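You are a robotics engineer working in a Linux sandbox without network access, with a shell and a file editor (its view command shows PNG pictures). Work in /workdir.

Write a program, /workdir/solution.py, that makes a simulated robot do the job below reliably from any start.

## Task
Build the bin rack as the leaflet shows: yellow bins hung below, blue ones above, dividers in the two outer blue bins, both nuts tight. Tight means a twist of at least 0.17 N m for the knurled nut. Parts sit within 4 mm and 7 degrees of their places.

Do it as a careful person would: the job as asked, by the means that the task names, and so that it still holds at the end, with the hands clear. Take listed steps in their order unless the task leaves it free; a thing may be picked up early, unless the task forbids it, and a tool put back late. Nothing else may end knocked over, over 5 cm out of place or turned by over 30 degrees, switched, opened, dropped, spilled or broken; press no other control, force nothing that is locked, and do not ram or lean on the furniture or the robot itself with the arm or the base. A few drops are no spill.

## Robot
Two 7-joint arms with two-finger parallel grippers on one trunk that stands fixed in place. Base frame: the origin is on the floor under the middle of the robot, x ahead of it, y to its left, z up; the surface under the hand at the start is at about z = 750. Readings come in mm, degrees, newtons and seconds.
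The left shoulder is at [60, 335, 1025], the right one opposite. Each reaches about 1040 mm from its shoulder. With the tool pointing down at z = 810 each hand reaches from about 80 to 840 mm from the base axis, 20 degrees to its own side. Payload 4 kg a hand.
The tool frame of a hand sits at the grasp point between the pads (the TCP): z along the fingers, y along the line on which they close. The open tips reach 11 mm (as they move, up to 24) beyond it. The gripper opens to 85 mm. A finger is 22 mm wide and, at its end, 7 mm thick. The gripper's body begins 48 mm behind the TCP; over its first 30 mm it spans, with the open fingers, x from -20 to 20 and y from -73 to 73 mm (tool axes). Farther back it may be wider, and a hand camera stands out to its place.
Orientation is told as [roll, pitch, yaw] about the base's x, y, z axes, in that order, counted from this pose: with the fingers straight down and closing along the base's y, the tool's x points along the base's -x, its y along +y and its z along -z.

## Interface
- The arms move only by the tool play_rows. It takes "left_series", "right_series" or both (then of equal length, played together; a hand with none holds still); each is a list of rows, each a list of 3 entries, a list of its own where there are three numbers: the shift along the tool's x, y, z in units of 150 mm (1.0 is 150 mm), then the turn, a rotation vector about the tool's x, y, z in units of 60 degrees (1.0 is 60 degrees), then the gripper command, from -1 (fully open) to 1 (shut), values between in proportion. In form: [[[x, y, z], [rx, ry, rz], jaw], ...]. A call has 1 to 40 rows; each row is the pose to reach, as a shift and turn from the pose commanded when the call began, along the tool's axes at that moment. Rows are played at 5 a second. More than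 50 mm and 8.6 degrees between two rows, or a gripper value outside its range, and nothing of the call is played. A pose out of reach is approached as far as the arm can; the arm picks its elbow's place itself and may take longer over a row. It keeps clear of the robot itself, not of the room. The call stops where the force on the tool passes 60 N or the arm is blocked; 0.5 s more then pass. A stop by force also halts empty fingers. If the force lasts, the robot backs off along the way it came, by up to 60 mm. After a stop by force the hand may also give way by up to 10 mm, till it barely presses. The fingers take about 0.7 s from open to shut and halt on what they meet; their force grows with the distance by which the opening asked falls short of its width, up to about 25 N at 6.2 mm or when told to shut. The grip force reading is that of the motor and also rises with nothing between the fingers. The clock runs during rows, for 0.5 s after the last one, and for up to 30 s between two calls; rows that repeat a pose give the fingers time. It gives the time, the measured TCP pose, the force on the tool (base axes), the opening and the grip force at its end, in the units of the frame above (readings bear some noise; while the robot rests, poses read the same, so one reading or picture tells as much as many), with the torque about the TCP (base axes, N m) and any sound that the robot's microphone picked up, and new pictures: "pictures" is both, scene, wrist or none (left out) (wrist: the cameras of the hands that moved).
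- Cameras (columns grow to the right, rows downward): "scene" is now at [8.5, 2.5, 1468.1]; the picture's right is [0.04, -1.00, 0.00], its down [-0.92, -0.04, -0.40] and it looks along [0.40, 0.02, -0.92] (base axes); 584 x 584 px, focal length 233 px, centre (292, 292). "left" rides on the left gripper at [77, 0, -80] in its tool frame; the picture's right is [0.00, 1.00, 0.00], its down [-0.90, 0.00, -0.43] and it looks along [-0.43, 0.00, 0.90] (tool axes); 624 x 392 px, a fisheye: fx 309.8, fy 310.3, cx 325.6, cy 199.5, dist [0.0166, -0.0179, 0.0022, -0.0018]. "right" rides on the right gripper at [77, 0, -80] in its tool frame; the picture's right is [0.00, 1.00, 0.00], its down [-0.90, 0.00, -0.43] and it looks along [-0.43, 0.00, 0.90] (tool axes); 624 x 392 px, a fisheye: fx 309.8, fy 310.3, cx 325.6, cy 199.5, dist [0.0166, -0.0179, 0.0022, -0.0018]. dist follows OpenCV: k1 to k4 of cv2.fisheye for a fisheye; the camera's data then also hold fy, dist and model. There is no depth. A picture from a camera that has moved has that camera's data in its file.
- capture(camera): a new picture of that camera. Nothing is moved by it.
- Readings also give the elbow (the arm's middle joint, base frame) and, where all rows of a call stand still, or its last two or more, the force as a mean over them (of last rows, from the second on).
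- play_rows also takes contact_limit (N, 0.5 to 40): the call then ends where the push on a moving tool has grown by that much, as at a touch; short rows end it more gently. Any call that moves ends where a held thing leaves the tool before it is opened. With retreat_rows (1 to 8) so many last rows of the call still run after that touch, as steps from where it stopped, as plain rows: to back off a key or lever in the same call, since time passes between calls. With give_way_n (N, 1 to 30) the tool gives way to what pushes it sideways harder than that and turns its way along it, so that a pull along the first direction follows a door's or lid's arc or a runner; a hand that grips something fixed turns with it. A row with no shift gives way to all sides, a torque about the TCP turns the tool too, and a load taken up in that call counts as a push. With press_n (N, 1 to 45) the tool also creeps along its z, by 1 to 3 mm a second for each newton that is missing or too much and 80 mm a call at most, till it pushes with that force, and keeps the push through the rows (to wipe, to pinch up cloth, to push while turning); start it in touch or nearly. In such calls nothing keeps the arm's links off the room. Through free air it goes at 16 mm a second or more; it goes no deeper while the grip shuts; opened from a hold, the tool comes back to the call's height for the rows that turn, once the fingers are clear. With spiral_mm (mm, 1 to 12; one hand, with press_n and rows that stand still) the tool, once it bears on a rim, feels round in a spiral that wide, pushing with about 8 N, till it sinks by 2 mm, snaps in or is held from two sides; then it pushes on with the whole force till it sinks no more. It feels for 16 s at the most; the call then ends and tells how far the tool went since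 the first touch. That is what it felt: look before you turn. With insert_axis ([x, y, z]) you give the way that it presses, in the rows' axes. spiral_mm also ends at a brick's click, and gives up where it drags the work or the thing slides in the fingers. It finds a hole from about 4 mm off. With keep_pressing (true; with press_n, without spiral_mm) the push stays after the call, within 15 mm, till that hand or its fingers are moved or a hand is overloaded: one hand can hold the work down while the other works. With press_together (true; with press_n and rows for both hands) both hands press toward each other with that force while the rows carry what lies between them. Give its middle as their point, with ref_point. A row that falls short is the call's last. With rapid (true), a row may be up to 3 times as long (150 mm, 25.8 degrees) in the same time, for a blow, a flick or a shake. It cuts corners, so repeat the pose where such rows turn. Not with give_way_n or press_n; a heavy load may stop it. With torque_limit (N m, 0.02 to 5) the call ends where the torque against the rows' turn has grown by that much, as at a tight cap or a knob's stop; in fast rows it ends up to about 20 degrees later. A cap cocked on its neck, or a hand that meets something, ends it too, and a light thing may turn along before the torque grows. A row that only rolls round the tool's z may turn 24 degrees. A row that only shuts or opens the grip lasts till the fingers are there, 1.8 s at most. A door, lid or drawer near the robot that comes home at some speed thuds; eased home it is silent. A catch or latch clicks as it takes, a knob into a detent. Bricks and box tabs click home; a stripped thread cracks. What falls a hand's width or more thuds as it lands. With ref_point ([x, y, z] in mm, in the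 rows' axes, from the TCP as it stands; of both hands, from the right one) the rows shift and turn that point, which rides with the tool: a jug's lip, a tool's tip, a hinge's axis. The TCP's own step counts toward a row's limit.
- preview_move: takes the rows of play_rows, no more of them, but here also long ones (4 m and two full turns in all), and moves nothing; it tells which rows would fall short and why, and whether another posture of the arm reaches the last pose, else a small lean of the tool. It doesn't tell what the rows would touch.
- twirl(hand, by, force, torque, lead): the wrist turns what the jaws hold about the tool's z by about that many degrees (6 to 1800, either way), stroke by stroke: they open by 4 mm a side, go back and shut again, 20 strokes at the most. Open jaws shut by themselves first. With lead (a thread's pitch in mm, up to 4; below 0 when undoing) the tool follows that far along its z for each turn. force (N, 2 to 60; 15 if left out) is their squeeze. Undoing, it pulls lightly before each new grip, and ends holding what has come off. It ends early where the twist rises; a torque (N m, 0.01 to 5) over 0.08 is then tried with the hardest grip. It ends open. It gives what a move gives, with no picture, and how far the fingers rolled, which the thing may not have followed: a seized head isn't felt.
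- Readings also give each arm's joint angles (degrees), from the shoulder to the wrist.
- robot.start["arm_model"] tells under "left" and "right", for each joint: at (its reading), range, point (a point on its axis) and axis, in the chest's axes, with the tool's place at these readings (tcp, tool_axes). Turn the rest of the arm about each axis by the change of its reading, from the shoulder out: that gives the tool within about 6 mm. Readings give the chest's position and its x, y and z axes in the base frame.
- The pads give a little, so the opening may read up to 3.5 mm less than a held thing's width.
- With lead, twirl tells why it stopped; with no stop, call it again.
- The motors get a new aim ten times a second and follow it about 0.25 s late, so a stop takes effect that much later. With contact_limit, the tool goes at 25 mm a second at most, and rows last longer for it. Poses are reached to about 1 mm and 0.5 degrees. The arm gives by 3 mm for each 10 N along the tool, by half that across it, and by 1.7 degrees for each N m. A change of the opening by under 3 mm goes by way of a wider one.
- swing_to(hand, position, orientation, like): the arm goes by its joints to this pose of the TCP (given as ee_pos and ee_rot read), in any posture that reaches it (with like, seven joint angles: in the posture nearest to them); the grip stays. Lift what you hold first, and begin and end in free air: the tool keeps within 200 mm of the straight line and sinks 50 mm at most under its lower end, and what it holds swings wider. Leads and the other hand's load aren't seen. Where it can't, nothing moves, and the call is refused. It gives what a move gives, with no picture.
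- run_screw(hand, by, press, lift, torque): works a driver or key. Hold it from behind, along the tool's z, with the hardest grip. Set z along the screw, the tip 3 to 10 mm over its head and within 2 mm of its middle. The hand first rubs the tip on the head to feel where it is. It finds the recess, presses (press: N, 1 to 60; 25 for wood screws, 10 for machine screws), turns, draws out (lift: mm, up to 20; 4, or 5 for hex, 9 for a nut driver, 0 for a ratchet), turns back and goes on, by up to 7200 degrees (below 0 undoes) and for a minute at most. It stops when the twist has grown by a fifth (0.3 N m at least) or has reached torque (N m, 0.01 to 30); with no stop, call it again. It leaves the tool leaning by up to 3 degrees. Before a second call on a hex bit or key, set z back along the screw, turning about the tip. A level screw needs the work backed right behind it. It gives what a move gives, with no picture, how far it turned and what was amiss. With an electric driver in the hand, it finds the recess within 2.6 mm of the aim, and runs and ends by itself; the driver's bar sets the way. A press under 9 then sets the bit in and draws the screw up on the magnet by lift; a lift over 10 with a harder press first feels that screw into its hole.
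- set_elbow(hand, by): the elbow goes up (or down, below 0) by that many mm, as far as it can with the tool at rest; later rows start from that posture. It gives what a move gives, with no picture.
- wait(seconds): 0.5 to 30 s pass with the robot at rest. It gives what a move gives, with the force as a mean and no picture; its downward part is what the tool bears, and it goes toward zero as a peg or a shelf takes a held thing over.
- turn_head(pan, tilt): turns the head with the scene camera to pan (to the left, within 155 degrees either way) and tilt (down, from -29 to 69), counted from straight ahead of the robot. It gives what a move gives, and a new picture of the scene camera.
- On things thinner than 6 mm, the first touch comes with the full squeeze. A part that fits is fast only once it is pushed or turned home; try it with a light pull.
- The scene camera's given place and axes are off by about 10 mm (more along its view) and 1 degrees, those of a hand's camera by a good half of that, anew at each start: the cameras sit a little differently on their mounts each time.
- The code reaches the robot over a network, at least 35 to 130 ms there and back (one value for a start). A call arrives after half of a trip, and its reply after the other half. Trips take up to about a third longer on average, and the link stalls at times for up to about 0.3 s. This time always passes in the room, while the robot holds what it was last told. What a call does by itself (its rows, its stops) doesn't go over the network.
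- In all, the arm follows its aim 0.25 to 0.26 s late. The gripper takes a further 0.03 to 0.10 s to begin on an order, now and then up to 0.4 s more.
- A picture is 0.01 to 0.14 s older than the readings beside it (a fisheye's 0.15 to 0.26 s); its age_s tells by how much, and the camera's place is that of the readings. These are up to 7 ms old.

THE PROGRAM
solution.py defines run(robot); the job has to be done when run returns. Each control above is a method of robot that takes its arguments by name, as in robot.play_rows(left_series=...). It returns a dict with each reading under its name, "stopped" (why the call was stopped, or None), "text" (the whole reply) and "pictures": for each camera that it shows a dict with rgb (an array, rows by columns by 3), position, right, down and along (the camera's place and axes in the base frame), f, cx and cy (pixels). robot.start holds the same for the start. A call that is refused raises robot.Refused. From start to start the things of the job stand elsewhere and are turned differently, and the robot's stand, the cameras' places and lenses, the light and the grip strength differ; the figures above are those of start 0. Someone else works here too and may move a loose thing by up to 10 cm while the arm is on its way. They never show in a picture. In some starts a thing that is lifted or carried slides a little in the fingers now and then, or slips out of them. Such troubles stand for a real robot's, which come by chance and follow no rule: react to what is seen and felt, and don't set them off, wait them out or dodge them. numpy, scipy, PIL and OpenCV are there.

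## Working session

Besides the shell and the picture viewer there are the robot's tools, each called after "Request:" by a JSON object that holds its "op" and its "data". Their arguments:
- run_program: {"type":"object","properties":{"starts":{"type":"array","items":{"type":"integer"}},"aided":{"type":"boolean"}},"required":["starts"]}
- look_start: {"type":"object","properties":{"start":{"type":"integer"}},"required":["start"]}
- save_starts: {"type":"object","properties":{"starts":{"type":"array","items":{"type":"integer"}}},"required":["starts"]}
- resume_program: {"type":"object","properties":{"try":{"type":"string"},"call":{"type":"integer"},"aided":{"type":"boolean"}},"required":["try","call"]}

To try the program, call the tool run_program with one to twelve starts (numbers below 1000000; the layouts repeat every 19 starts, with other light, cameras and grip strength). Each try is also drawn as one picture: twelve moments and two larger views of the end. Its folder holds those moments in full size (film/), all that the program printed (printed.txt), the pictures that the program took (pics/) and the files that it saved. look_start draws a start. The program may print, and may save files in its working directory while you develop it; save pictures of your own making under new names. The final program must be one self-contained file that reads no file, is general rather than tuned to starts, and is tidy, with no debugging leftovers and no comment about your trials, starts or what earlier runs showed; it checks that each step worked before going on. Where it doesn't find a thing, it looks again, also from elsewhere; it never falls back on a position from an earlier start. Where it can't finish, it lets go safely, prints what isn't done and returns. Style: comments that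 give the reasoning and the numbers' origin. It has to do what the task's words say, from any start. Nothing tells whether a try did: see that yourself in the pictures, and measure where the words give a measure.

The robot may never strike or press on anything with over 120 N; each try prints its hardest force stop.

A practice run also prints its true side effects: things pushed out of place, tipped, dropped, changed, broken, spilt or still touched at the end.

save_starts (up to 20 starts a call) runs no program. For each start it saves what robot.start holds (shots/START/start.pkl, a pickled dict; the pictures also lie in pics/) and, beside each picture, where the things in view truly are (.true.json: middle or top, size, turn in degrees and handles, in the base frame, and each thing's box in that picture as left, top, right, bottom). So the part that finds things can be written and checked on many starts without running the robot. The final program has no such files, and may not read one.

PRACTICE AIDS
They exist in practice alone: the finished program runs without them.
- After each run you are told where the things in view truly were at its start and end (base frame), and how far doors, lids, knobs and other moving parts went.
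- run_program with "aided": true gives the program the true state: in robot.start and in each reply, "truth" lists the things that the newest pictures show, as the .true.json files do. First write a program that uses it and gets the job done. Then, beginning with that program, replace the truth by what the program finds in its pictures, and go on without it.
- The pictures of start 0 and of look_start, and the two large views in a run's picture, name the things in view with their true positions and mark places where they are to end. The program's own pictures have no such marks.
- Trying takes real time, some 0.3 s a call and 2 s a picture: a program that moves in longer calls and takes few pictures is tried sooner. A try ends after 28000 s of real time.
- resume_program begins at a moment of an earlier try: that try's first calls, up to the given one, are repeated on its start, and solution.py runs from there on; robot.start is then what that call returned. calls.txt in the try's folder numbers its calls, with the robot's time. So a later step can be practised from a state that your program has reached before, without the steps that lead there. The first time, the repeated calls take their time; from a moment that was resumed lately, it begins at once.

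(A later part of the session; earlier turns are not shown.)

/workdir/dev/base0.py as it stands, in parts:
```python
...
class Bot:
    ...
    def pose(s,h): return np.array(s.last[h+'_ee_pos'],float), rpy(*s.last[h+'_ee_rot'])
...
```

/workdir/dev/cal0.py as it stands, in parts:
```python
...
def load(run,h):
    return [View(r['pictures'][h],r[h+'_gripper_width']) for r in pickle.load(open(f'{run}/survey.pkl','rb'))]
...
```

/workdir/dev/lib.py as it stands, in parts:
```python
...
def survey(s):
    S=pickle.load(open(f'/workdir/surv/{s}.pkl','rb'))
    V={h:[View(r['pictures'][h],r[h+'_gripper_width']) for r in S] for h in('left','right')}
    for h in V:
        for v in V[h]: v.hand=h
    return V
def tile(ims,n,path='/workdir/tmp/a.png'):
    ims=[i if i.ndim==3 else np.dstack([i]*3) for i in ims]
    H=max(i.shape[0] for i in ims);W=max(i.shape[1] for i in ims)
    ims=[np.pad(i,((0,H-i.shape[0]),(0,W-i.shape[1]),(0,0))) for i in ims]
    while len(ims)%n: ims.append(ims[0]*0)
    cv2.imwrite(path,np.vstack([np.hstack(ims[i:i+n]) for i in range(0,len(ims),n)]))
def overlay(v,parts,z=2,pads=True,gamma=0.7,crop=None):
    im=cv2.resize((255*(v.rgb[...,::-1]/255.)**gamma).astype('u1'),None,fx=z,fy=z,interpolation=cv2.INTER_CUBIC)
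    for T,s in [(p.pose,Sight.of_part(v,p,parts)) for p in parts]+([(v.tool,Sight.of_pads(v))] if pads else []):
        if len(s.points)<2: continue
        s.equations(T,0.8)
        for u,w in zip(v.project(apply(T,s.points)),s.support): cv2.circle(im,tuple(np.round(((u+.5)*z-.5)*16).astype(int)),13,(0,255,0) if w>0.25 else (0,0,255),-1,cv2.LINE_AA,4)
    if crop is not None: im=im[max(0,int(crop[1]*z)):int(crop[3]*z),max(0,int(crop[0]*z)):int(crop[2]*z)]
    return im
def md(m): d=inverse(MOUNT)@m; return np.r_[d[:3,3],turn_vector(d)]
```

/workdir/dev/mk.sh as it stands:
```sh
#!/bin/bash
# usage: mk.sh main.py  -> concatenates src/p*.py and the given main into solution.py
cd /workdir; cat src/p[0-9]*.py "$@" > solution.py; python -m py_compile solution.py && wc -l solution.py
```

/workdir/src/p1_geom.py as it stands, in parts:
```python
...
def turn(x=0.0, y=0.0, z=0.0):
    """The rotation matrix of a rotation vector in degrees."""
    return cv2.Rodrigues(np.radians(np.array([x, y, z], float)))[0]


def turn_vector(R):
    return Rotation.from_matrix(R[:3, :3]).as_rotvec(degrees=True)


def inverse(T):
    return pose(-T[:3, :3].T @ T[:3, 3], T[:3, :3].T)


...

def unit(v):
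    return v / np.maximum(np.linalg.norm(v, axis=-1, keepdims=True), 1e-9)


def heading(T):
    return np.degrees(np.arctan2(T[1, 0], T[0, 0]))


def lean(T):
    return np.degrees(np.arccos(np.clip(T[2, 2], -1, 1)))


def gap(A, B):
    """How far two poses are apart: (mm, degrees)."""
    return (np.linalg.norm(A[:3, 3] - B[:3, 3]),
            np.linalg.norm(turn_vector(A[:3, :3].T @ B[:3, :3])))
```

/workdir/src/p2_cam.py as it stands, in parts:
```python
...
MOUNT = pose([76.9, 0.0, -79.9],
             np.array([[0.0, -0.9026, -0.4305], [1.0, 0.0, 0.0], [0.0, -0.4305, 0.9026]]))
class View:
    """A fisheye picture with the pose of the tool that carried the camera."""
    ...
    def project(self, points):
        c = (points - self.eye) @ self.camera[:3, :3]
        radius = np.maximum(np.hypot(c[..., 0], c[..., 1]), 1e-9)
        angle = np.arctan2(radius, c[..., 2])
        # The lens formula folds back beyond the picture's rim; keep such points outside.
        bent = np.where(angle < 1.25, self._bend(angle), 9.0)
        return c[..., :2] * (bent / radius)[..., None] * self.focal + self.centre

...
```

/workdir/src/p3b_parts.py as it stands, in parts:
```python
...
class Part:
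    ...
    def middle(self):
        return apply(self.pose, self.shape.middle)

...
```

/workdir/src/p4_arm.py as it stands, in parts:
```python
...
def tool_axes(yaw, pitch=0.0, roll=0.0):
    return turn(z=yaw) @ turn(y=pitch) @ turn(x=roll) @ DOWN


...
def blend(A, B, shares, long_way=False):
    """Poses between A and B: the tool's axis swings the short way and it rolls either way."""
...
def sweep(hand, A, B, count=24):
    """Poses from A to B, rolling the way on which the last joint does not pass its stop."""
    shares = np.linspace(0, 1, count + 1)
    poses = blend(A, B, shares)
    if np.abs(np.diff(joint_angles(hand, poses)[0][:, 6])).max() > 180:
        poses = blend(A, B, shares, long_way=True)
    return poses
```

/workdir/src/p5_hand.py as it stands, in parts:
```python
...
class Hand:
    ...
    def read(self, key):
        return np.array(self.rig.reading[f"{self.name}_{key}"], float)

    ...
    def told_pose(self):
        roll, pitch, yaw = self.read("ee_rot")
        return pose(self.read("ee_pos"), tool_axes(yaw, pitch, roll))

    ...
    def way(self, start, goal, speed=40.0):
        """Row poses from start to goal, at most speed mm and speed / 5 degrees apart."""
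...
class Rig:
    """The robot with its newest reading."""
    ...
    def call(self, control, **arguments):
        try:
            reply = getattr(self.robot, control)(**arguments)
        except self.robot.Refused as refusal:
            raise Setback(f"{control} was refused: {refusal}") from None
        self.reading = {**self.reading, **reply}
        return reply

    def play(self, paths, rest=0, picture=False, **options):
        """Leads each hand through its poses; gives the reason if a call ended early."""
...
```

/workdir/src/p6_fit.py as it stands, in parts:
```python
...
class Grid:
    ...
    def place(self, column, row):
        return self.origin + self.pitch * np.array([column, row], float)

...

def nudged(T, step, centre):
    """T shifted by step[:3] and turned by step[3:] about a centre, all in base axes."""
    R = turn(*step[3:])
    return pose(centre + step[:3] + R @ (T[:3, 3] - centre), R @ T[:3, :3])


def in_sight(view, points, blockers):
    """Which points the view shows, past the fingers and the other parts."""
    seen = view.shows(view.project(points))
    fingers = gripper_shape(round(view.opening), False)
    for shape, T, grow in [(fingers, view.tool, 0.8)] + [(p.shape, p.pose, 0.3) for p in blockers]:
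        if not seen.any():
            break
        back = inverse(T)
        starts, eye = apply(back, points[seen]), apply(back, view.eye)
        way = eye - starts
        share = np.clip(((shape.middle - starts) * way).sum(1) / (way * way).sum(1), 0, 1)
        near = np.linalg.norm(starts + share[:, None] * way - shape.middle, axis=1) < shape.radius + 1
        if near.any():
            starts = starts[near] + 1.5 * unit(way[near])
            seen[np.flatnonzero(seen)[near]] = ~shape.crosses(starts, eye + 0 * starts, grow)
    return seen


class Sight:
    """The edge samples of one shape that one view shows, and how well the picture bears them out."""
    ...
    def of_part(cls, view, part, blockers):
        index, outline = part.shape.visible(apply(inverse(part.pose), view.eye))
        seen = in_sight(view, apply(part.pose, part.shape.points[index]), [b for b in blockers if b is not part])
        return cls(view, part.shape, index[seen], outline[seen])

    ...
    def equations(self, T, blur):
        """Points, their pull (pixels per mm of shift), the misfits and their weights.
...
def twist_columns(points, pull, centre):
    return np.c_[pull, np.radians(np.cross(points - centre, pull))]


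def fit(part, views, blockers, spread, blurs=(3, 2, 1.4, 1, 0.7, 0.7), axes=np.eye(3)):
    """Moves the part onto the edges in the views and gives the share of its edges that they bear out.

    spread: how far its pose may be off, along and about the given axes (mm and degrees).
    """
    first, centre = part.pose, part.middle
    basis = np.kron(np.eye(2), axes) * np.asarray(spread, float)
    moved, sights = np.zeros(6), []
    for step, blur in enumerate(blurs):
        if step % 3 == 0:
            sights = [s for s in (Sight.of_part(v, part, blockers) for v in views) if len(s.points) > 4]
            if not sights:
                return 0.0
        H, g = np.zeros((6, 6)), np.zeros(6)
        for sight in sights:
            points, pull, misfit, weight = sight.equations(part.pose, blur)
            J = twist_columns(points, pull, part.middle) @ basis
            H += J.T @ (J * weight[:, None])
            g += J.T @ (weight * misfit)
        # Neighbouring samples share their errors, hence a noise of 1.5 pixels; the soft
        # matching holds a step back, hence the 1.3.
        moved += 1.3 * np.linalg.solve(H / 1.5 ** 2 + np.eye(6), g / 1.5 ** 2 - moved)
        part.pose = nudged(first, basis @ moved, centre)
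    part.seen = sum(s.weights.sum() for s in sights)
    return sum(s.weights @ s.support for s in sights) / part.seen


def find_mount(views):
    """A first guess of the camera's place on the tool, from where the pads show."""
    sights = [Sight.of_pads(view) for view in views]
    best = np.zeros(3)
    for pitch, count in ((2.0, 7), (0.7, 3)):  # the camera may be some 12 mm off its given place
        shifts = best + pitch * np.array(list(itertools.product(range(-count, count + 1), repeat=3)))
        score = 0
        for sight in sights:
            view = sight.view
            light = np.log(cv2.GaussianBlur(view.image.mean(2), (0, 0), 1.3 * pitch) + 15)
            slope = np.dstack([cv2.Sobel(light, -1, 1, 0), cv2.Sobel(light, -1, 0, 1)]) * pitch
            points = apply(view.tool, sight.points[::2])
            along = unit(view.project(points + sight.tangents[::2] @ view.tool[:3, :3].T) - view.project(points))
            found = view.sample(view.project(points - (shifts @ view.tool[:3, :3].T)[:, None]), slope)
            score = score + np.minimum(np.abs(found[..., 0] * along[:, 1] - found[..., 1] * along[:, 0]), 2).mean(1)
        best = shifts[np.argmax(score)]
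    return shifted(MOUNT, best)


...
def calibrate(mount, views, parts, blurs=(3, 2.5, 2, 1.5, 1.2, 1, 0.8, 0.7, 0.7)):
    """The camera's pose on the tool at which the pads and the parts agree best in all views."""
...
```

```bash
cd /workdir; cat > dev/m_q.py <<'E'

def run(robot):
    rig = Rig(robot); h = rig.left
    goal = pose([500, 150, 950], tool_axes(20, 10))
    rig.play({h: h.way(h.tool, goal)}, rest=3)
    T0 = h.told_pose()
    def rel():
        D = inverse(T0) @ h.told_pose(); return np.round(np.r_[D[:3,3], turn_vector(D)], 2).tolist()
    f = open('q.txt', 'w')
    for axis in range(6):
        for i in range(14):
            s = np.zeros(6); s[axis] = 0.2 / 150 if axis < 3 else 0.12 / 60
            rig.call('play_rows', left_series=[[s[:3].tolist(), s[3:].tolist(), -1]] * 2)
            print(axis, i, rel(), h.read('joint angles').tolist(), h.read('ee_pos').tolist(), h.read('ee_rot').tolist(), file=f)
    print(rig.reading['text'])
    f.close()
E
dev/mk.sh dev/m_q.py
```

```text
1224 solution.py
```

Request:
{"op": "run_program", "data": {"starts": [0]}}

```text
start 0: the simulator could not run this start; take another
```

Request:
{"op": "run_program", "data": {"starts": [1]}}

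```text
start 1: the program ran to its end; ended at 83 s after 85 calls; force stops 0; side effects: none; picture: runs/012_start1/film.png
truly, at the start (base frame, mm): rack foot middle [492.0, -76.0, 830.0], turned -13.0 degrees; bin rail middle [511.0, -379.0, 779.0], turned -2.0 degrees; small bin middle [412.0, 259.0, 778.0], turned -91.0 degrees; small bin middle [523.0, 181.0, 778.0], turned -91.0 degrees; small bin middle [522.0, 105.0, 778.0], turned -91.0 degrees; small bin middle [635.0, 180.0, 778.0], turned -91.0 degrees; spacer sleeve middle [521.0, -333.0, 776.0], turned 166.0 degrees; bin divider middle [617.0, 104.0, 782.0], turned -91.0 degrees; bin rail middle [514.0, -586.0, 771.0], turned -7.0 degrees; small bin middle [411.0, 183.0, 778.0], turned -91.0 degrees; small bin middle [410.0, 107.0, 778.0], turned -91.0 degrees; small bin middle [524.0, 257.0, 778.0], turned -91.0 degrees; small bin middle [613.0, 265.0, 778.0], turned -177.0 degrees; spacer sleeve middle [511.0, -208.0, 768.0], turned 77.0 degrees; bin divider middle [662.0, 103.0, 782.0], turned -91.0 degrees; header sign middle [508.0, -475.0, 784.0], turned -2.0 degrees
truly, at the end (base frame, mm): rack foot middle [492.0, -76.0, 830.0], turned -13.0 degrees; bin rail middle [511.0, -379.0, 779.0], turned -2.0 degrees; small bin middle [412.0, 259.0, 778.0], turned -91.0 degrees; small bin middle [523.0, 181.0, 778.0], turned -91.0 degrees; small bin middle [522.0, 105.0, 778.0], turned -91.0 degrees; small bin middle [635.0, 180.0, 778.0], turned -91.0 degrees; spacer sleeve middle [521.0, -333.0, 776.0], turned 166.0 degrees; bin divider middle [617.0, 104.0, 782.0], turned -91.0 degrees; bin rail middle [514.0, -586.0, 771.0], turned -7.0 degrees; small bin middle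 [411.0, 183.0, 778.0], turned -91.0 degrees; small bin middle [410.0, 107.0, 778.0], turned -91.0 degrees; small bin middle [524.0, 257.0, 778.0], turned -91.0 degrees; small bin middle [613.0, 265.0, 778.0], turned -177.0 degrees; spacer sleeve middle [511.0, -208.0, 768.0], turned 77.0 degrees; bin divider middle [662.0, 103.0, 782.0], turned -91.0 degrees; header sign middle [508.0, -475.0, 784.0], turned -2.0 degrees
time_s: 83.0
left_ee_pos: [495.5, 151.1, 948.0]
left_ee_rot: [-1.8, 11.7, 18.3]
left_force: [0.1, 0.8, -0.4]
left_moment: [0.02, 0.0, -0.01]
left_gripper_width: 85.0
left_grip_force: 0.1
left_joint angles: [-1.4, 36.6, -31.5, 80.5, 9.0, 74.7, 132.5]
left_elbow: [310.3, 341.5, 1364.9]
right_ee_pos: [467.9, -277.1, 1007.5]
right_ee_rot: [0.0, -0.1, -0.1]
right_force: [-0.4, 0.2, -0.9]
right_moment: [0.06, 0.0, 0.04]
right_gripper_width: 85.1
right_grip_force: 0.1
right_joint angles: [-39.8, 40.3, -83.3, 93.2, 40.3, 83.2, 132.9]
right_elbow: [259.1, -509.6, 1350.4]
left joints allow a turn about the tool's z of: [90.0, -360.0]
chest position: [0.0, -0.1, 1024.6]
chest axes: [[1.0, 0.0, 0.0], [0.0, 1.0, 0.0], [0.0, 0.0, 1.0]]
head pan, tilt: [-15.8, 55.2]
```

```bash
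cd /workdir; cut -c1-170 runs/012_start1/q.txt; cat runs/012_start1/printed.txt
```

```text
0 0 [0.09, 0.03, 0.02, 0.0, 0.0, 0.0] [1.0, 36.3, -30.1, 79.7, 10.5, 75.2, 129.6] [499.2, 149.3, 949.3] [0.2, 10.0, 19.9]
0 1 [0.6, 0.27, -0.91, -0.0, -0.1, -0.0] [1.0, 36.2, -30.2, 79.8, 10.5, 75.3, 129.6] [498.8, 149.4, 950.3] [0.2, 9.9, 19.9]
0 2 [0.66, 0.3, -0.69, 0.0, 0.0, 0.0] [1.0, 36.2, -30.2, 79.8, 10.5, 75.3, 129.6] [498.7, 149.4, 950.1] [0.2, 10.0, 19.9]
0 3 [0.66, 0.3, -0.69, 0.0, 0.0, 0.0] [1.0, 36.2, -30.2, 79.8, 10.5, 75.3, 129.6] [498.7, 149.4, 950.1] [0.2, 10.0, 19.9]
0 4 [0.66, 0.3, -0.69, 0.0, 0.0, 0.0] [1.0, 36.2, -30.2, 79.8, 10.5, 75.3, 129.6] [498.7, 149.4, 950.1] [0.2, 10.0, 19.9]
0 5 [1.5, 0.92, -0.65, 0.0, 0.0, 0.0] [0.9, 36.1, -30.2, 80.0, 10.4, 75.2, 129.6] [497.7, 149.7, 950.2] [0.2, 10.0, 19.9]
0 6 [1.49, 0.92, -0.55, 0.0, 0.0, 0.0] [0.9, 36.1, -30.2, 80.0, 10.4, 75.2, 129.6] [497.7, 149.7, 950.1] [0.2, 10.0, 19.9]
0 7 [1.49, 0.92, -0.55, 0.0, 0.0, 0.0] [0.9, 36.1, -30.2, 80.0, 10.4, 75.2, 129.6] [497.7, 149.7, 950.1] [0.2, 10.0, 19.9]
0 8 [1.49, 0.92, -0.55, 0.0, 0.0, 0.0] [0.9, 36.1, -30.2, 80.0, 10.4, 75.2, 129.6] [497.7, 149.7, 950.1] [0.2, 10.0, 19.9]
0 9 [1.49, 0.92, -0.55, 0.0, 0.0, 0.0] [0.9, 36.1, -30.2, 80.0, 10.4, 75.2, 129.6] [497.7, 149.7, 950.1] [0.2, 10.0, 19.9]
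0 10 [1.49, 0.92, -0.55, 0.0, 0.0, 0.0] [0.9, 36.1, -30.2, 80.0, 10.4, 75.2, 129.6] [497.7, 149.7, 950.1] [0.2, 10.0, 19.9]
0 11 [1.49, 0.92, -0.55, 0.0, 0.0, 0.0] [0.9, 36.1, -30.2, 80.0, 10.4, 75.2, 129.6] [497.7, 149.7, 950.1] [0.2, 10.0, 19.9]
0 12 [1.49, 0.92, -0.55, 0.0, 0.0, 0.0] [0.9, 36.1, -30.2, 80.0, 10.4, 75.2, 129.6] [497.7, 149.7, 950.1] [0.2, 10.0, 19.9]
0 13 [1.49, 0.92, -0.55, 0.0, 0.0, 0.0] [0.9, 36.1, -30.2, 80.0, 10.4, 75.2, 129.6] [497.7, 149.7, 950.1] [0.2, 10.0, 19.9]
1 0 [1.49, 0.92, -0.55, 0.0, 0.0, 0.0] [0.9, 36.1, -30.2, 80.0, 10.4, 75.2, 129.6] [497.7, 149.7, 950.1] [0.2, 10.0, 19.9]
1 1 [1.49, 0.92, -0.55, 0.0, 0.0, 0.0] [0.9, 36.1, -30.2, 80.0, 10.4, 75.2, 129.6] [497.7, 149.7, 950.1] [0.2, 10.0, 19.9]
1 2 [1.49, 0.92, -0.55, 0.0, 0.0, 0.0] [0.9, 36.1, -30.2, 80.0, 10.4, 75.2, 129.6] [497.7, 149.7, 950.1] [0.2, 10.0, 19.9]
1 3 [1.49, 0.92, -0.55, 0.0, 0.0, 0.0] [0.9, 36.1, -30.2, 80.0, 10.4, 75.2, 129.6] [497.7, 149.7, 950.1] [0.2, 10.0, 19.9]
1 4 [1.95, 2.45, -0.87, 0.0, 0.0, 0.0] [0.7, 36.0, -30.2, 80.2, 10.4, 75.1, 129.7] [496.8, 151.0, 950.5] [0.2, 10.0, 19.9]
1 5 [1.94, 2.45, -0.77, 0.0, 0.0, 0.0] [0.7, 36.0, -30.2, 80.2, 10.4, 75.1, 129.7] [496.8, 151.0, 950.4] [0.2, 10.0, 19.9]
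1 6 [1.94, 2.45, -0.77, 0.0, 0.0, 0.0] [0.7, 36.0, -30.2, 80.2, 10.4, 75.1, 129.7] [496.8, 151.0, 950.4] [0.2, 10.0, 19.9]
1 7 [1.94, 2.45, -0.77, 0.0, 0.0, 0.0] [0.7, 36.0, -30.2, 80.2, 10.4, 75.1, 129.7] [496.8, 151.0, 950.4] [0.2, 10.0, 19.9]
1 8 [1.81, 2.35, -1.7, -0.0, -0.1, -0.0] [0.7, 35.9, -30.2, 80.1, 10.4, 75.2, 129.7] [497.1, 151.0, 951.3] [0.2, 9.9, 19.9]
1 9 [2.14, 3.22, -1.64, -0.0, -0.1, -0.0] [0.6, 35.8, -30.3, 80.3, 10.4, 75.1, 129.8] [496.5, 151.7, 951.3] [0.2, 9.9, 19.9]
1 10 [1.57, 3.68, -1.23, 0.0, 0.0, 0.0] [0.5, 35.8, -30.2, 80.3, 10.4, 75.2, 129.9] [496.8, 152.3, 950.8] [0.2, 10.0, 19.9]
1 11 [1.62, 3.58, -1.33, 0.0, 0.0, 0.0] [0.6, 35.8, -30.2, 80.3, 10.4, 75.2, 129.9] [496.8, 152.2, 950.9] [0.2, 10.0, 19.9]
1 12 [1.62, 3.58, -1.33, 0.0, 0.0, 0.0] [0.6, 35.8, -30.2, 80.3, 10.4, 75.2, 129.9] [496.8, 152.2, 950.9] [0.2, 10.0, 19.9]
1 13 [1.99, 4.07, -0.75, -0.0, -0.1, -0.0] [0.5, 35.8, -30.3, 80.5, 10.4, 75.0, 129.8] [496.2, 152.5, 950.4] [0.2, 9.9, 19.9]
2 0 [2.05, 4.1, -0.54, 0.0, 0.0, 0.0] [0.5, 35.8, -30.3, 80.5, 10.4, 75.0, 129.8] [496.1, 152.5, 950.2] [0.2, 10.0, 19.9]
2 1 [2.6, 3.23, -0.65, 0.0, 0.0, 0.0] [0.6, 35.8, -30.3, 80.5, 10.4, 75.0, 129.7] [495.9, 151.5, 950.4] [0.2, 10.0, 19.9]
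2 2 [2.57, 3.32, -0.65, 0.0, 0.0, 0.0] [0.6, 35.8, -30.3, 80.5, 10.4, 75.0, 129.7] [495.9, 151.6, 950.4] [0.2, 10.0, 19.9]
2 3 [2.57, 3.32, -0.65, 0.0, 0.0, 0.0] [0.6, 35.8, -30.3, 80.5, 10.4, 75.0, 129.7] [495.9, 151.6, 950.4] [0.2, 10.0, 19.9]
2 4 [1.84, 4.19, 0.44, 0.0, 0.0, 0.0] [0.5, 35.9, -30.2, 80.6, 10.4, 74.8, 129.8] [496.1, 152.6, 949.2] [0.2, 10.0, 19.9]
2 5 [1.89, 4.1, 0.35, 0.0, 0.0, 0.0] [0.5, 35.9, -30.2, 80.6, 10.4, 74.8, 129.8] [496.1, 152.5, 949.3] [0.2, 10.0, 19.9]
2 6 [1.89, 4.1, 0.35, 0.0, 0.0, 0.0] [0.5, 35.9, -30.2, 80.6, 10.4, 74.8, 129.8] [496.1, 152.5, 949.3] [0.2, 10.0, 19.9]
2 7 [1.89, 4.1, 0.35, 0.0, 0.0, 0.0] [0.5, 35.9, -30.2, 80.6, 10.4, 74.8, 129.8] [496.1, 152.5, 949.3] [0.2, 10.0, 19.9]
2 8 [1.79, 4.13, 1.45, 0.0, 0.0, 0.0] [0.5, 35.9, -30.2, 80.7, 10.5, 74.7, 129.8] [496.0, 152.5, 948.2] [0.2, 10.0, 19.9]
2 9 [1.81, 4.13, 1.35, 0.0, 0.0, 0.0] [0.5, 35.9, -30.2, 80.7, 10.5, 74.7, 129.8] [496.0, 152.5, 948.3] [0.2, 10.0, 19.9]
2 10 [1.81, 4.13, 1.35, 0.0, 0.0, 0.0] [0.5, 35.9, -30.2, 80.7, 10.5, 74.7, 129.8] [496.0, 152.5, 948.3] [0.2, 10.0, 19.9]
2 11 [1.81, 4.13, 1.35, 0.0, 0.0, 0.0] [0.5, 35.9, -30.2, 80.7, 10.5, 74.7, 129.8] [496.0, 152.5, 948.3] [0.2, 10.0, 19.9]
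2 12 [2.42, 3.38, 1.25, 0.0, 0.0, 0.0] [0.6, 35.9, -30.2, 80.7, 10.5, 74.7, 129.7] [495.7, 151.6, 948.5] [0.2, 10.0, 19.9]
2 13 [2.42, 3.38, 1.25, 0.0, 0.0, 0.0] [0.6, 35.9, -30.2, 80.7, 10.4, 74.7, 129.7] [495.7, 151.6, 948.5] [0.2, 10.0, 19.9]
3 0 [2.39, 3.48, 1.25, 0.0, 0.0, 0.0] [0.6, 35.9, -30.2, 80.7, 10.5, 74.7, 129.7] [495.7, 151.7, 948.5] [0.2, 10.0, 19.9]
3 1 [2.34, 3.57, 1.34, 0.38, 0.3, 0.1] [0.2, 36.0, -30.4, 80.8, 10.1, 74.5, 130.1] [495.7, 151.8, 948.4] [-0.2, 10.3, 19.8]
3 2 [2.39, 3.48, 1.25, 0.38, 0.3, 0.1] [0.2, 36.0, -30.4, 80.8, 10.1, 74.5, 130.1] [495.7, 151.7, 948.5] [-0.2, 10.3, 19.8]
3 3 [2.39, 3.57, 1.04, 0.68, -0.2, 0.1] [0.1, 35.6, -30.5, 81.3, 10.1, 73.8, 130.1] [495.7, 151.8, 948.7] [-0.5, 9.8, 19.8]
3 4 [2.45, 3.61, 1.26, 0.68, -0.2, 0.1] [0.1, 35.6, -30.5, 81.3, 10.1, 73.8, 130.1] [495.6, 151.8, 948.5] [-0.5, 9.8, 19.8]
3 5 [2.45, 3.61, 1.26, 0.68, -0.2, 0.1] [0.1, 35.6, -30.5, 81.3, 10.1, 73.8, 130.1] [495.6, 151.8, 948.5] [-0.5, 9.8, 19.8]
3 6 [1.67, 4.03, 2.34, 1.02, -0.0, -0.1] [-0.3, 35.7, -30.6, 81.5, 9.9, 73.6, 130.2] [496.0, 152.4, 947.3] [-0.8, 10.0, 20.0]
3 7 [1.7, 3.94, 2.34, 1.02, -0.0, -0.1] [-0.2, 35.7, -30.6, 81.5, 9.9, 73.6, 130.2] [496.0, 152.3, 947.3] [-0.8, 10.0, 20.0]
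3 8 [1.7, 3.94, 2.34, 0.92, -0.0, -0.1] [-0.2, 35.7, -30.6, 81.5, 9.9, 73.6, 130.2] [496.0, 152.3, 947.3] [-0.7, 10.0, 20.0]
3 9 [1.87, 3.53, 1.66, 1.4, 0.0, 0.0] [-0.6, 35.5, -30.7, 81.8, 9.7, 73.2, 130.4] [496.1, 151.9, 948.0] [-1.2, 10.0, 19.9]
3 10 [2.0, 3.5, 2.19, 1.4, 0.0, 0.0] [-0.6, 35.5, -30.7, 81.8, 9.7, 73.2, 130.4] [495.9, 151.8, 947.5] [-1.2, 10.0, 19.9]
3 11 [1.92, 3.47, 2.08, 1.4, 0.0, 0.0] [-0.6, 35.5, -30.7, 81.8, 9.7, 73.2, 130.4] [496.0, 151.8, 947.6] [-1.2, 10.0, 19.9]
3 12 [1.92, 3.47, 2.08, 1.4, 0.0, 0.0] [-0.6, 35.5, -30.7, 81.8, 9.7, 73.2, 130.4] [496.0, 151.8, 947.6] [-1.2, 10.0, 19.9]
3 13 [2.0, 3.6, 1.99, 2.08, -0.1, 0.1] [-1.1, 35.2, -31.0, 82.4, 9.3, 72.4, 130.8] [495.9, 151.9, 947.7] [-1.9, 9.9, 19.8]
4 0 [1.98, 3.59, 2.09, 2.08, -0.1, 0.1] [-1.1, 35.2, -31.0, 82.4, 9.4, 72.4, 130.8] [495.9, 151.9, 947.6] [-1.9, 9.9, 19.8]
4 1 [1.91, 3.47, 2.18, 1.8, 0.3, -0.0] [-1.0, 35.6, -30.9, 81.8, 9.3, 73.1, 130.8] [496.0, 151.8, 947.5] [-1.6, 10.3, 19.9]
4 2 [1.89, 3.56, 2.07, 1.8, 0.3, -0.0] [-1.0, 35.5, -30.9, 81.8, 9.3, 73.1, 130.8] [496.0, 151.9, 947.6] [-1.6, 10.3, 19.9]
4 3 [1.89, 3.56, 2.07, 1.8, 0.3, -0.0] [-1.0, 35.6, -30.9, 81.8, 9.3, 73.1, 130.8] [496.0, 151.9, 947.6] [-1.6, 10.3, 19.9]
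4 4 [2.19, 3.6, 0.91, 1.8, 0.3, -0.0] [-1.0, 35.5, -31.0, 81.7, 9.3, 73.2, 130.8] [495.9, 151.9, 948.8] [-1.6, 10.3, 19.9]
4 5 [2.03, 3.66, 1.08, 1.88, 1.0, 0.09] [-1.2, 35.9, -31.1, 81.2, 9.0, 73.8, 131.2] [496.0, 152.0, 948.6] [-1.7, 11.0, 19.8]
4 6 [1.76, 3.72, 1.85, 1.88, 1.0, 0.09] [-1.2, 36.0, -31.1, 81.3, 9.0, 73.7, 131.1] [496.1, 152.1, 947.8] [-1.7, 11.0, 19.8]
4 7 [1.82, 3.62, 1.75, 1.88, 1.0, 0.09] [-1.2, 36.0, -31.1, 81.3, 9.0, 73.7, 131.1] [496.1, 152.0, 947.9] [-1.7, 11.0, 19.8]
4 8 [1.82, 3.62, 1.75, 1.9, 1.0, -0.01] [-1.2, 36.0, -31.1, 81.3, 9.0, 73.7, 131.1] [496.1, 152.0, 947.9] [-1.7, 11.0, 19.9]
4 9 [1.82, 3.62, 1.75, 1.9, 1.0, -0.01] [-1.2, 36.0, -31.1, 81.3, 9.0, 73.7, 131.1] [496.1, 152.0, 947.9] [-1.7, 11.0, 19.9]
4 10 [1.82, 3.62, 1.75, 1.88, 1.0, 0.09] [-1.2, 36.0, -31.1, 81.3, 9.0, 73.7, 131.1] [496.1, 152.0, 947.9] [-1.7, 11.0, 19.8]
4 11 [1.66, 3.78, 1.73, 1.98, 1.7, 0.07] [-1.5, 36.4, -31.2, 80.7, 8.6, 74.3, 131.5] [496.2, 152.2, 947.9] [-1.8, 11.7, 19.8]
4 12 [1.69, 3.68, 1.73, 1.98, 1.7, 0.07] [-1.5, 36.4, -31.2, 80.7, 8.6, 74.3, 131.5] [496.2, 152.1, 947.9] [-1.8, 11.7, 19.8]
4 13 [2.52, 3.99, 1.88, 1.98, 1.7, 0.07] [-1.5, 36.3, -31.2, 81.0, 8.6, 74.2, 131.5] [495.3, 152.1, 947.9] [-1.8, 11.7, 19.8]
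5 0 [2.52, 3.99, 1.88, 1.98, 1.7, 0.07] [-1.5, 36.3, -31.2, 81.0, 8.6, 74.2, 131.5] [495.3, 152.1, 947.9] [-1.8, 11.7, 19.8]
5 1 [2.52, 3.99, 1.88, 1.98, 1.7, 0.07] [-1.5, 36.3, -31.2, 81.0, 8.6, 74.2, 131.5] [495.3, 152.1, 947.9] [-1.8, 11.7, 19.8]
5 2 [2.13, 3.63, 1.81, 1.98, 1.7, 0.07] [-1.5, 36.3, -31.2, 80.8, 8.6, 74.3, 131.5] [495.8, 151.9, 947.9] [-1.8, 11.7, 19.8]
5 3 [2.16, 3.63, 1.61, 1.89, 1.71, 0.57] [-1.5, 36.4, -31.3, 80.7, 8.8, 74.5, 131.9] [495.8, 151.9, 948.1] [-1.8, 11.7, 19.3]
5 4 [2.14, 3.63, 1.71, 1.89, 1.71, 0.57] [-1.5, 36.4, -31.3, 80.7, 8.8, 74.4, 131.9] [495.8, 151.9, 948.0] [-1.8, 11.7, 19.3]
5 5 [2.16, 3.63, 1.61, 1.89, 1.71, 0.57] [-1.5, 36.4, -31.3, 80.7, 8.8, 74.4, 131.9] [495.8, 151.9, 948.1] [-1.8, 11.7, 19.3]
5 6 [2.14, 3.63, 1.71, 1.89, 1.71, 0.57] [-1.5, 36.4, -31.3, 80.7, 8.8, 74.4, 131.9] [495.8, 151.9, 948.0] [-1.8, 11.7, 19.3]
5 7 [2.71, 2.98, 1.71, 1.79, 1.71, 1.06] [-1.4, 36.5, -31.4, 80.6, 8.9, 74.6, 132.1] [495.5, 151.1, 948.1] [-1.8, 11.7, 18.8]
5 8 [2.69, 2.98, 1.8, 1.79, 1.71, 1.06] [-1.4, 36.5, -31.4, 80.6, 8.9, 74.6, 132.1] [495.5, 151.1, 948.0] [-1.8, 11.7, 18.8]
5 9 [2.71, 2.98, 1.71, 1.79, 1.71, 1.06] [-1.4, 36.5, -31.4, 80.6, 8.9, 74.6, 132.1] [495.5, 151.1, 948.1] [-1.8, 11.7, 18.8]
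5 10 [2.69, 2.98, 1.8, 1.79, 1.71, 1.06] [-1.4, 36.5, -31.4, 80.6, 8.9, 74.6, 132.1] [495.5, 151.1, 948.0] [-1.8, 11.7, 18.8]
5 11 [2.69, 2.98, 1.8, 1.79, 1.71, 1.06] [-1.4, 36.5, -31.4, 80.6, 8.9, 74.6, 132.1] [495.5, 151.1, 948.0] [-1.8, 11.7, 18.8]
5 12 [2.69, 2.98, 1.8, 1.7, 1.72, 1.55] [-1.4, 36.6, -31.5, 80.5, 9.0, 74.7, 132.5] [495.5, 151.1, 948.0] [-1.8, 11.7, 18.3]
5 13 [2.69, 2.98, 1.8, 1.7, 1.72, 1.55] [-1.4, 36.6, -31.5, 80.5, 9.0, 74.7, 132.5] [495.5, 151.1, 948.0] [-1.8, 11.7, 18.3]
time_s: 83.0
left_ee_pos: [495.5, 151.1, 948.0]
left_ee_rot: [-1.8, 11.7, 18.3]
left_force: [0.1, 0.8, -0.4]
left_moment: [0.02, 0.0, -0.01]
left_gripper_width: 85.0
left_grip_force: 0.1
left_joint angles: [-1.4, 36.6, -31.5, 80.5, 9.0, 74.7, 132.5]
left_elbow: [310.3, 341.5, 1364.9]
right_ee_pos: [467.9, -277.1, 1007.5]
right_ee_rot: [0.0, -0.1, -0.1]
right_force: [-0.4, 0.2, -0.9]
right_moment: [0.06, 0.0, 0.04]
right_gripper_width: 85.1
right_grip_force: 0.1
right_joint angles: [-39.8, 40.3, -83.3, 93.2, 40.3, 83.2, 132.9]
right_elbow: [259.1, -509.6, 1350.4]
left joints allow a turn about the tool's z of: [90.0, -360.0]
chest position: [0.0, -0.1, 1024.6]
chest axes: [[1.0, 0.0, 0.0], [0.0, 1.0, 0.0], [0.0, 0.0, 1.0]]
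head pan, tilt: [-15.8, 55.2]
```

```bash
cd /workdir; cat > src/p5_hand.py <<'E'


# ----------------------------------------------------------------------------
# Hands: playing rows and taking pictures
# ----------------------------------------------------------------------------
# The arm lands on steps of 1 mm and 0.5 degrees; this is the variance of such rounding.
ROUNDING = np.diag([1.0] * 3 + [0.25] * 3) / 12


class Setback(Exception):
    """A step did not go as planned; the job looks again and tries anew."""


def eased(count):
    """Shares of a way, for count rows that set off and arrive gently (top speed 1.5 times the mean)."""
    s = np.arange(1, count + 1) / count
    return s * s * (3 - 2 * s)


def line(start, goal, step):
    """Evenly spaced poses up to goal, at most step mm and step / 2 degrees apart."""
    distance, angle = gap(start, goal)
    count = int(np.ceil(max(distance, 2 * angle, 1e-3) / step))
    return blend(start, goal, np.arange(1, count + 1) / count)


class Hand:
    def __init__(self, rig, name):
        self.rig, self.name = rig, name
        self.mount = MOUNT
        self.offsets = []  # between the tool as the pictures tell it and as the readings do
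        self.order = self.opening  # the opening last asked for
        self.load = self.grip = self.grasp = None  # the part held, its pose in the tool's frame, and how
        self.lose_aim()

    def read(self, key):
        return np.array(self.rig.reading[f"{self.name}_{key}"], float)

    @property
    def opening(self):
        return float(self.read("gripper_width"))

    def told_pose(self):
        roll, pitch, yaw = self.read("ee_rot")
        return pose(self.read("ee_pos"), tool_axes(yaw, pitch, roll))

    @property
    def tool(self):
        """The tool's pose, in the same frame as everything that its camera measures."""
        told, offset = self.told_pose(), np.mean(self.offsets[-20:] or [np.zeros(6)], axis=0)
        return pose(told[:3, 3] + offset[:3], turn(*offset[3:]) @ told[:3, :3])

    def view(self):
        """The picture that came with the last reading."""
        view = View(self.rig.reading["pictures"][self.name], self.opening, self.mount)
        view.hand = self
        told = self.told_pose()
        self.offsets.append(np.r_[view.tool[:3, 3] - told[:3, 3], turn_vector(view.tool[:3, :3] @ told[:3, :3].T)])
        return view

    # Rows count from the commanded pose, which no reading gives.  So it is carried along
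    # as the aim, with its covariance, and each reading in free air corrects it a little.
    def lose_aim(self):
        self.aim, self.doubt = self.tool, 12 * ROUNDING

    def follow(self, path, touched):
        """Moves the aim to the path's end, or after a touch to where on it the tool stands."""
        aim, unsure = path[-1], np.zeros(6)
        if touched:
            legs = zip([self.aim, *path], path)
            places = [(T, b[:3, 3] - a[:3, 3]) for a, b in legs for T in blend(a, b, np.linspace(0, 1, 9))]
            tool = self.tool
            aim, step = min(places, key=lambda place: np.hypot(*gap(place[0], tool)))
            unsure[:3] = 2 * unit(step)
        lever = np.eye(6)
        lever[:3, 3:] = np.radians(np.cross(np.eye(3), aim[:3, 3] - self.aim[:3, 3])).T
        self.aim, self.doubt = aim, lever @ self.doubt @ lever.T + 0.1 * ROUNDING + np.outer(unsure, unsure)
        if np.linalg.norm(self.read("force")) < 2.5 and np.linalg.norm(self.read("moment")) < 0.15:
            tool = self.tool
            miss = np.r_[tool[:3, 3] - aim[:3, 3], turn_vector(tool[:3, :3] @ aim[:3, :3].T)]
            if np.abs(miss).max() > 4:
                self.lose_aim()
                return
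            gain = self.doubt @ np.linalg.inv(self.doubt + 1.5 * ROUNDING)
            self.aim, self.doubt = nudged(aim, gain @ miss, aim[:3, 3]), self.doubt - gain @ self.doubt

    def rows(self, poses):
        jaw = float(np.clip(1 - self.order / 42.5, -1, 1))
        return [[(step[:3, 3] / 150).tolist(), (turn_vector(step) / 60).tolist(), jaw]
                for step in inverse(self.aim) @ poses]

    def way(self, start, goal, speed=40.0):
        """Row poses from start to goal, at most speed mm and speed / 5 degrees apart."""
        coarse = sweep(self.name, start, goal)
        distance, angle = np.sum([gap(a, b) for a, b in zip(coarse, coarse[1:])], axis=0)
        long_way = gap(coarse[12], blend(start, goal, [0.5])[0])[1] > 1
        count = int(np.ceil(1.5 * max(distance, 5 * angle, 1e-3) / speed))
        return blend(start, goal, eased(count), long_way)

    def play(self, path, **options):
        return self.rig.play({self: path}, **options)

    def set_opening(self, opening, **options):
        self.order = opening
        return self.play([self.aim], **options)

    def look(self):
        """A new picture; two rows of rest, since a picture is a quarter second older than its pose."""
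        self.play([self.aim], rest=1, picture=True)
        return self.view()


class Rig:
    """The robot with its newest reading."""

    def __init__(self, robot):
        self.robot, self.reading = robot, robot.start
        self.left, self.right = Hand(self, "left"), Hand(self, "right")
        self.hands = (self.left, self.right)

    def other(self, hand):
        return self.left if hand is self.right else self.right

    def call(self, control, **arguments):
        try:
            reply = getattr(self.robot, control)(**arguments)
        except self.robot.Refused as refusal:
            raise Setback(f"{control} was refused: {refusal}") from None
        self.reading = {**self.reading, **reply}
        return reply

    def play(self, paths, rest=0, picture=False, **options):
        """Leads each hand through its poses; gives the reason if a call ended early."""
        count = max(len(path) for path in paths.values()) + rest
        paths = {hand: np.array(path)[np.minimum(np.arange(count), len(path) - 1)] for hand, path in paths.items()}
        done, stop = 0, None
        while done < count and not stop:
            # A call takes 40 rows, and a rotation vector is unambiguous below half a turn.
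            end = min(done + 40, count)
            for hand, path in paths.items():
                end = min([end] + [i for i in range(done + 1, end) if gap(hand.aim, path[i])[1] > 165])
            series = {f"{hand.name}_series": hand.rows(path[done:end]) for hand, path in paths.items()}
            if picture and end == count:
                options["pictures"] = "wrist"
            reply = self.call("play_rows", **series, **options)
            stop = reply["stopped"] or ("out of reach" if "out of reach" in reply["text"] else None)
            touched = bool(stop) and "as was asked" in reply["text"]
            for hand, path in paths.items():
                if (stop and not touched) or "press_n" in options or "give_way_n" in options:
                    hand.lose_aim()
                else:
                    hand.follow(path[done:end], touched)
                if hand.load:
                    hand.load.pose = hand.tool @ hand.grip
            done = end
        return stop
E
python - <<'E'
import re
p='/workdir/src/p6_fit.py'; s=open(p).read()
a=s.index('def nudged'); b=s.index('def in_sight')
nud=s[a:b]; s=s[:a]+s[b:]
a=s.index('def fit(part'); b=s.index('def find_mount')
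s=s[:a]+'''def fit(part, views, blockers, spread, blurs=(3, 2, 1.4, 1, 0.7, 0.7), frame=None, riders=()):
    """Moves the part onto the edges in the views and gives the share of its edges that they bear out.

    spread: how far its pose may be off (mm and degrees), along and about the axes of frame,
    or else the base's axes through its middle.  The riders move with it and their edges count too.
    """
    frame = pose(part.middle) if frame is None else frame
    group = {member: member.pose for member in (part, *riders)}
    basis = np.kron(np.eye(2), frame[:3, :3]) * np.asarray(spread, float)
    moved, sights, part.seen = np.zeros(6), [], 0.0
    for step, blur in enumerate(blurs):
        if step % 3 == 0:
            sights = [(member, Sight.of_part(view, member, blockers)) for member in group for view in views]
            sights = [(member, sight) for member, sight in sights if len(sight.points) > 4]
            if not sights:
                return 0.0
        H, g = np.zeros((6, 6)), np.zeros(6)
        for member, sight in sights:
            points, pull, misfit, weight = sight.equations(member.pose, blur)
            J = twist_columns(points, pull, frame[:3, 3] + basis[:3] @ moved) @ basis
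            H += J.T @ (J * weight[:, None])
            g += J.T @ (weight * misfit)
        # Neighbouring samples share their errors, hence a noise of 1.5 pixels; the soft
        # matching holds a step back, hence the 1.3.
        moved += 1.3 * np.linalg.solve(H / 1.5 ** 2 + np.eye(6), g / 1.5 ** 2 - moved)
        for member, first in group.items():
            member.pose = nudged(first, basis @ moved, frame[:3, 3])
    part.seen = sum(sight.weights.sum() for _, sight in sights)
    return sum(sight.weights @ sight.support for _, sight in sights) / part.seen


'''+s[b:]
open(p,'w').write(s)
p='/workdir/src/p1_geom.py'; s=open(p).read()
s=s.replace('def unit(v):',nud+'def unit(v):'); open(p,'w').write(s)
E
cat > dev/t_cal.py <<'E'
import sys; sys.path.insert(0,'dev')
from lib import *
cv2.setNumThreads(1)
M=pickle.load(open('tmp/mounts2.pkl','rb'))
for s in map(int,sys.argv[1:]):
    V=survey(s); ps,C=pickle.load(open(f'tmp/world{s}.pkl','rb'))
    F={}
    for h in V:
        t=time.time(); P=[Part(*p) for p in ps]
        m=calibrate(M[s,h],V[h],P); F[h]=P[0].pose
        print(s,h,md(M[s,h]),md(m)-md(M[s,h]),np.r_[P[0].pose[:3,3],heading(P[0].pose),lean(P[0].pose)],'%.1fs'%(time.time()-t))
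E
export OMP_NUM_THREADS=1; python dev/t_cal.py 0 1 2 3 4 5
```

```text
0 left [-1.02  5.43  5.11  0.26 -0.44  0.27] [-0.14  0.17 -0.72 -0.03  0.04 -0.02] [556.45 -27.49 751.81 -97.54   2.35] 1.4s
0 right [ 1.98 -5.41  6.91 -0.4  -0.37 -0.07] [ 0.23  0.63 -1.45  0.04 -0.01  0.03] [554.98 -26.67 750.24 -97.59   0.53] 1.1s
1 left [ 0.46  1.15 -3.49 -0.27  0.05 -0.25] [-0.14  0.43 -0.85 -0.01  0.07 -0.01] [501.89 -35.96 749.4  -13.17   0.85] 1.4s
1 right [-1.51 -1.16  1.42  0.15 -0.09 -0.73] [-0.51  0.03 -1.8  -0.06  0.07 -0.04] [502.21 -31.9  750.19 -13.03   1.53] 1.2s
2 left [ 0.65 -2.62 -4.12 -0.08  0.37  0.28] [ 0.12  0.57 -1.66 -0.04  0.03  0.03] [612.1  -18.38 752.59  91.56   2.08] 1.6s
2 right [-4.07 -0.57 -2.91 -0.22  0.38  0.08] [ 0.28  1.29 -1.24  0.12 -0.03 -0.01] [610.56 -16.57 753.2   91.43   1.98] 1.1s
3 left [ 3.02  0.27  0.68 -0.46  0.16  0.11] [ 0.11  0.22 -1.07 -0.05  0.03  0.07] [ 602.99  -52.83  748.94 -126.69    1.08] 1.7s
3 right [ 3.32  5.99  8.85 -0.11  0.34 -0.09] [ 0.06 -0.52 -0.78 -0.09  0.    0.05] [ 603.38  -49.79  748.44 -126.87    1.45] 1.1s
4 left [-6.8  -5.3   0.32 -0.41 -0.01 -0.2 ] [ 0.49  0.11 -0.23 -0.03 -0.03  0.05] [713.52  28.09 749.01 -93.91   2.24] 1.7s
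4 right [ 4.66  1.74 -3.72 -0.43 -0.31 -0.02] [-0.22  0.52 -0.76  0.06  0.03 -0.03] [713.07  29.91 749.89 -93.43   2.2 ] 1.0s
5 left [ 3.55 -1.07  0.93  0.48  0.74 -0.44] [ 0.08  0.43 -1.72 -0.05  0.02 -0.  ] [487.65  34.43 750.74 177.59   2.23] 1.5s
5 right [-1.61  2.43 12.52 -0.29  0.48 -0.04] [-0.24  0.01 -0.54  0.    0.03  0.01] [487.05  38.34 751.19 177.57   1.42] 1.0s
```

```bash
cd /workdir; cat > dev/t_foot.py <<'E'
import sys; sys.path.insert(0,'dev')
from lib import *
cv2.setNumThreads(1)
M=pickle.load(open('tmp/mounts2.pkl','rb'))
s=int(sys.argv[1]); h=sys.argv[2]
V=survey(s); ps,C=pickle.load(open(f'tmp/world{s}.pkl','rb'))
P=[Part(*p) for p in ps]; f0=P[0].pose
m=calibrate(M[s,h],V[h],P); print(np.r_[P[0].pose[:3,3],turn_vector(P[0].pose[:3,:3]@turn(z=-heading(P[0].pose)))])
print([(p.kind,round(lean(p.pose),1)) for p in P])
vs=sorted(V[h],key=lambda v:np.linalg.norm(v.project(P[0].middle)-v.centre))[:4]
tile([overlay(v,P[:1],1.5,False) for v in vs],2)
E
export OMP_NUM_THREADS=1; python dev/t_foot.py 5 left
```

```text
[487.65  34.43 750.74  -2.22   0.16   0.  ]
[('foot', np.float64(2.2)), ('bin', np.float64(0.5)), ('bin', np.float64(0.4)), ('bin', np.float64(0.3)), ('bin', np.float64(10.7)), ('bin', np.float64(0.1)), ('bin', np.float64(0.2)), ('bin', np.float64(0.5)), ('bin', np.float64(0.6)), ('nut', np.float64(0.3)), ('nut', np.float64(0.9)), ('sleeve', np.float64(0.4)), ('sleeve', np.float64(0.2)), ('sign', np.float64(0.2)), ('rail', np.float64(0.3)), ('rail', np.float64(1.0)), ('full holder', np.float64(0.3))]
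```

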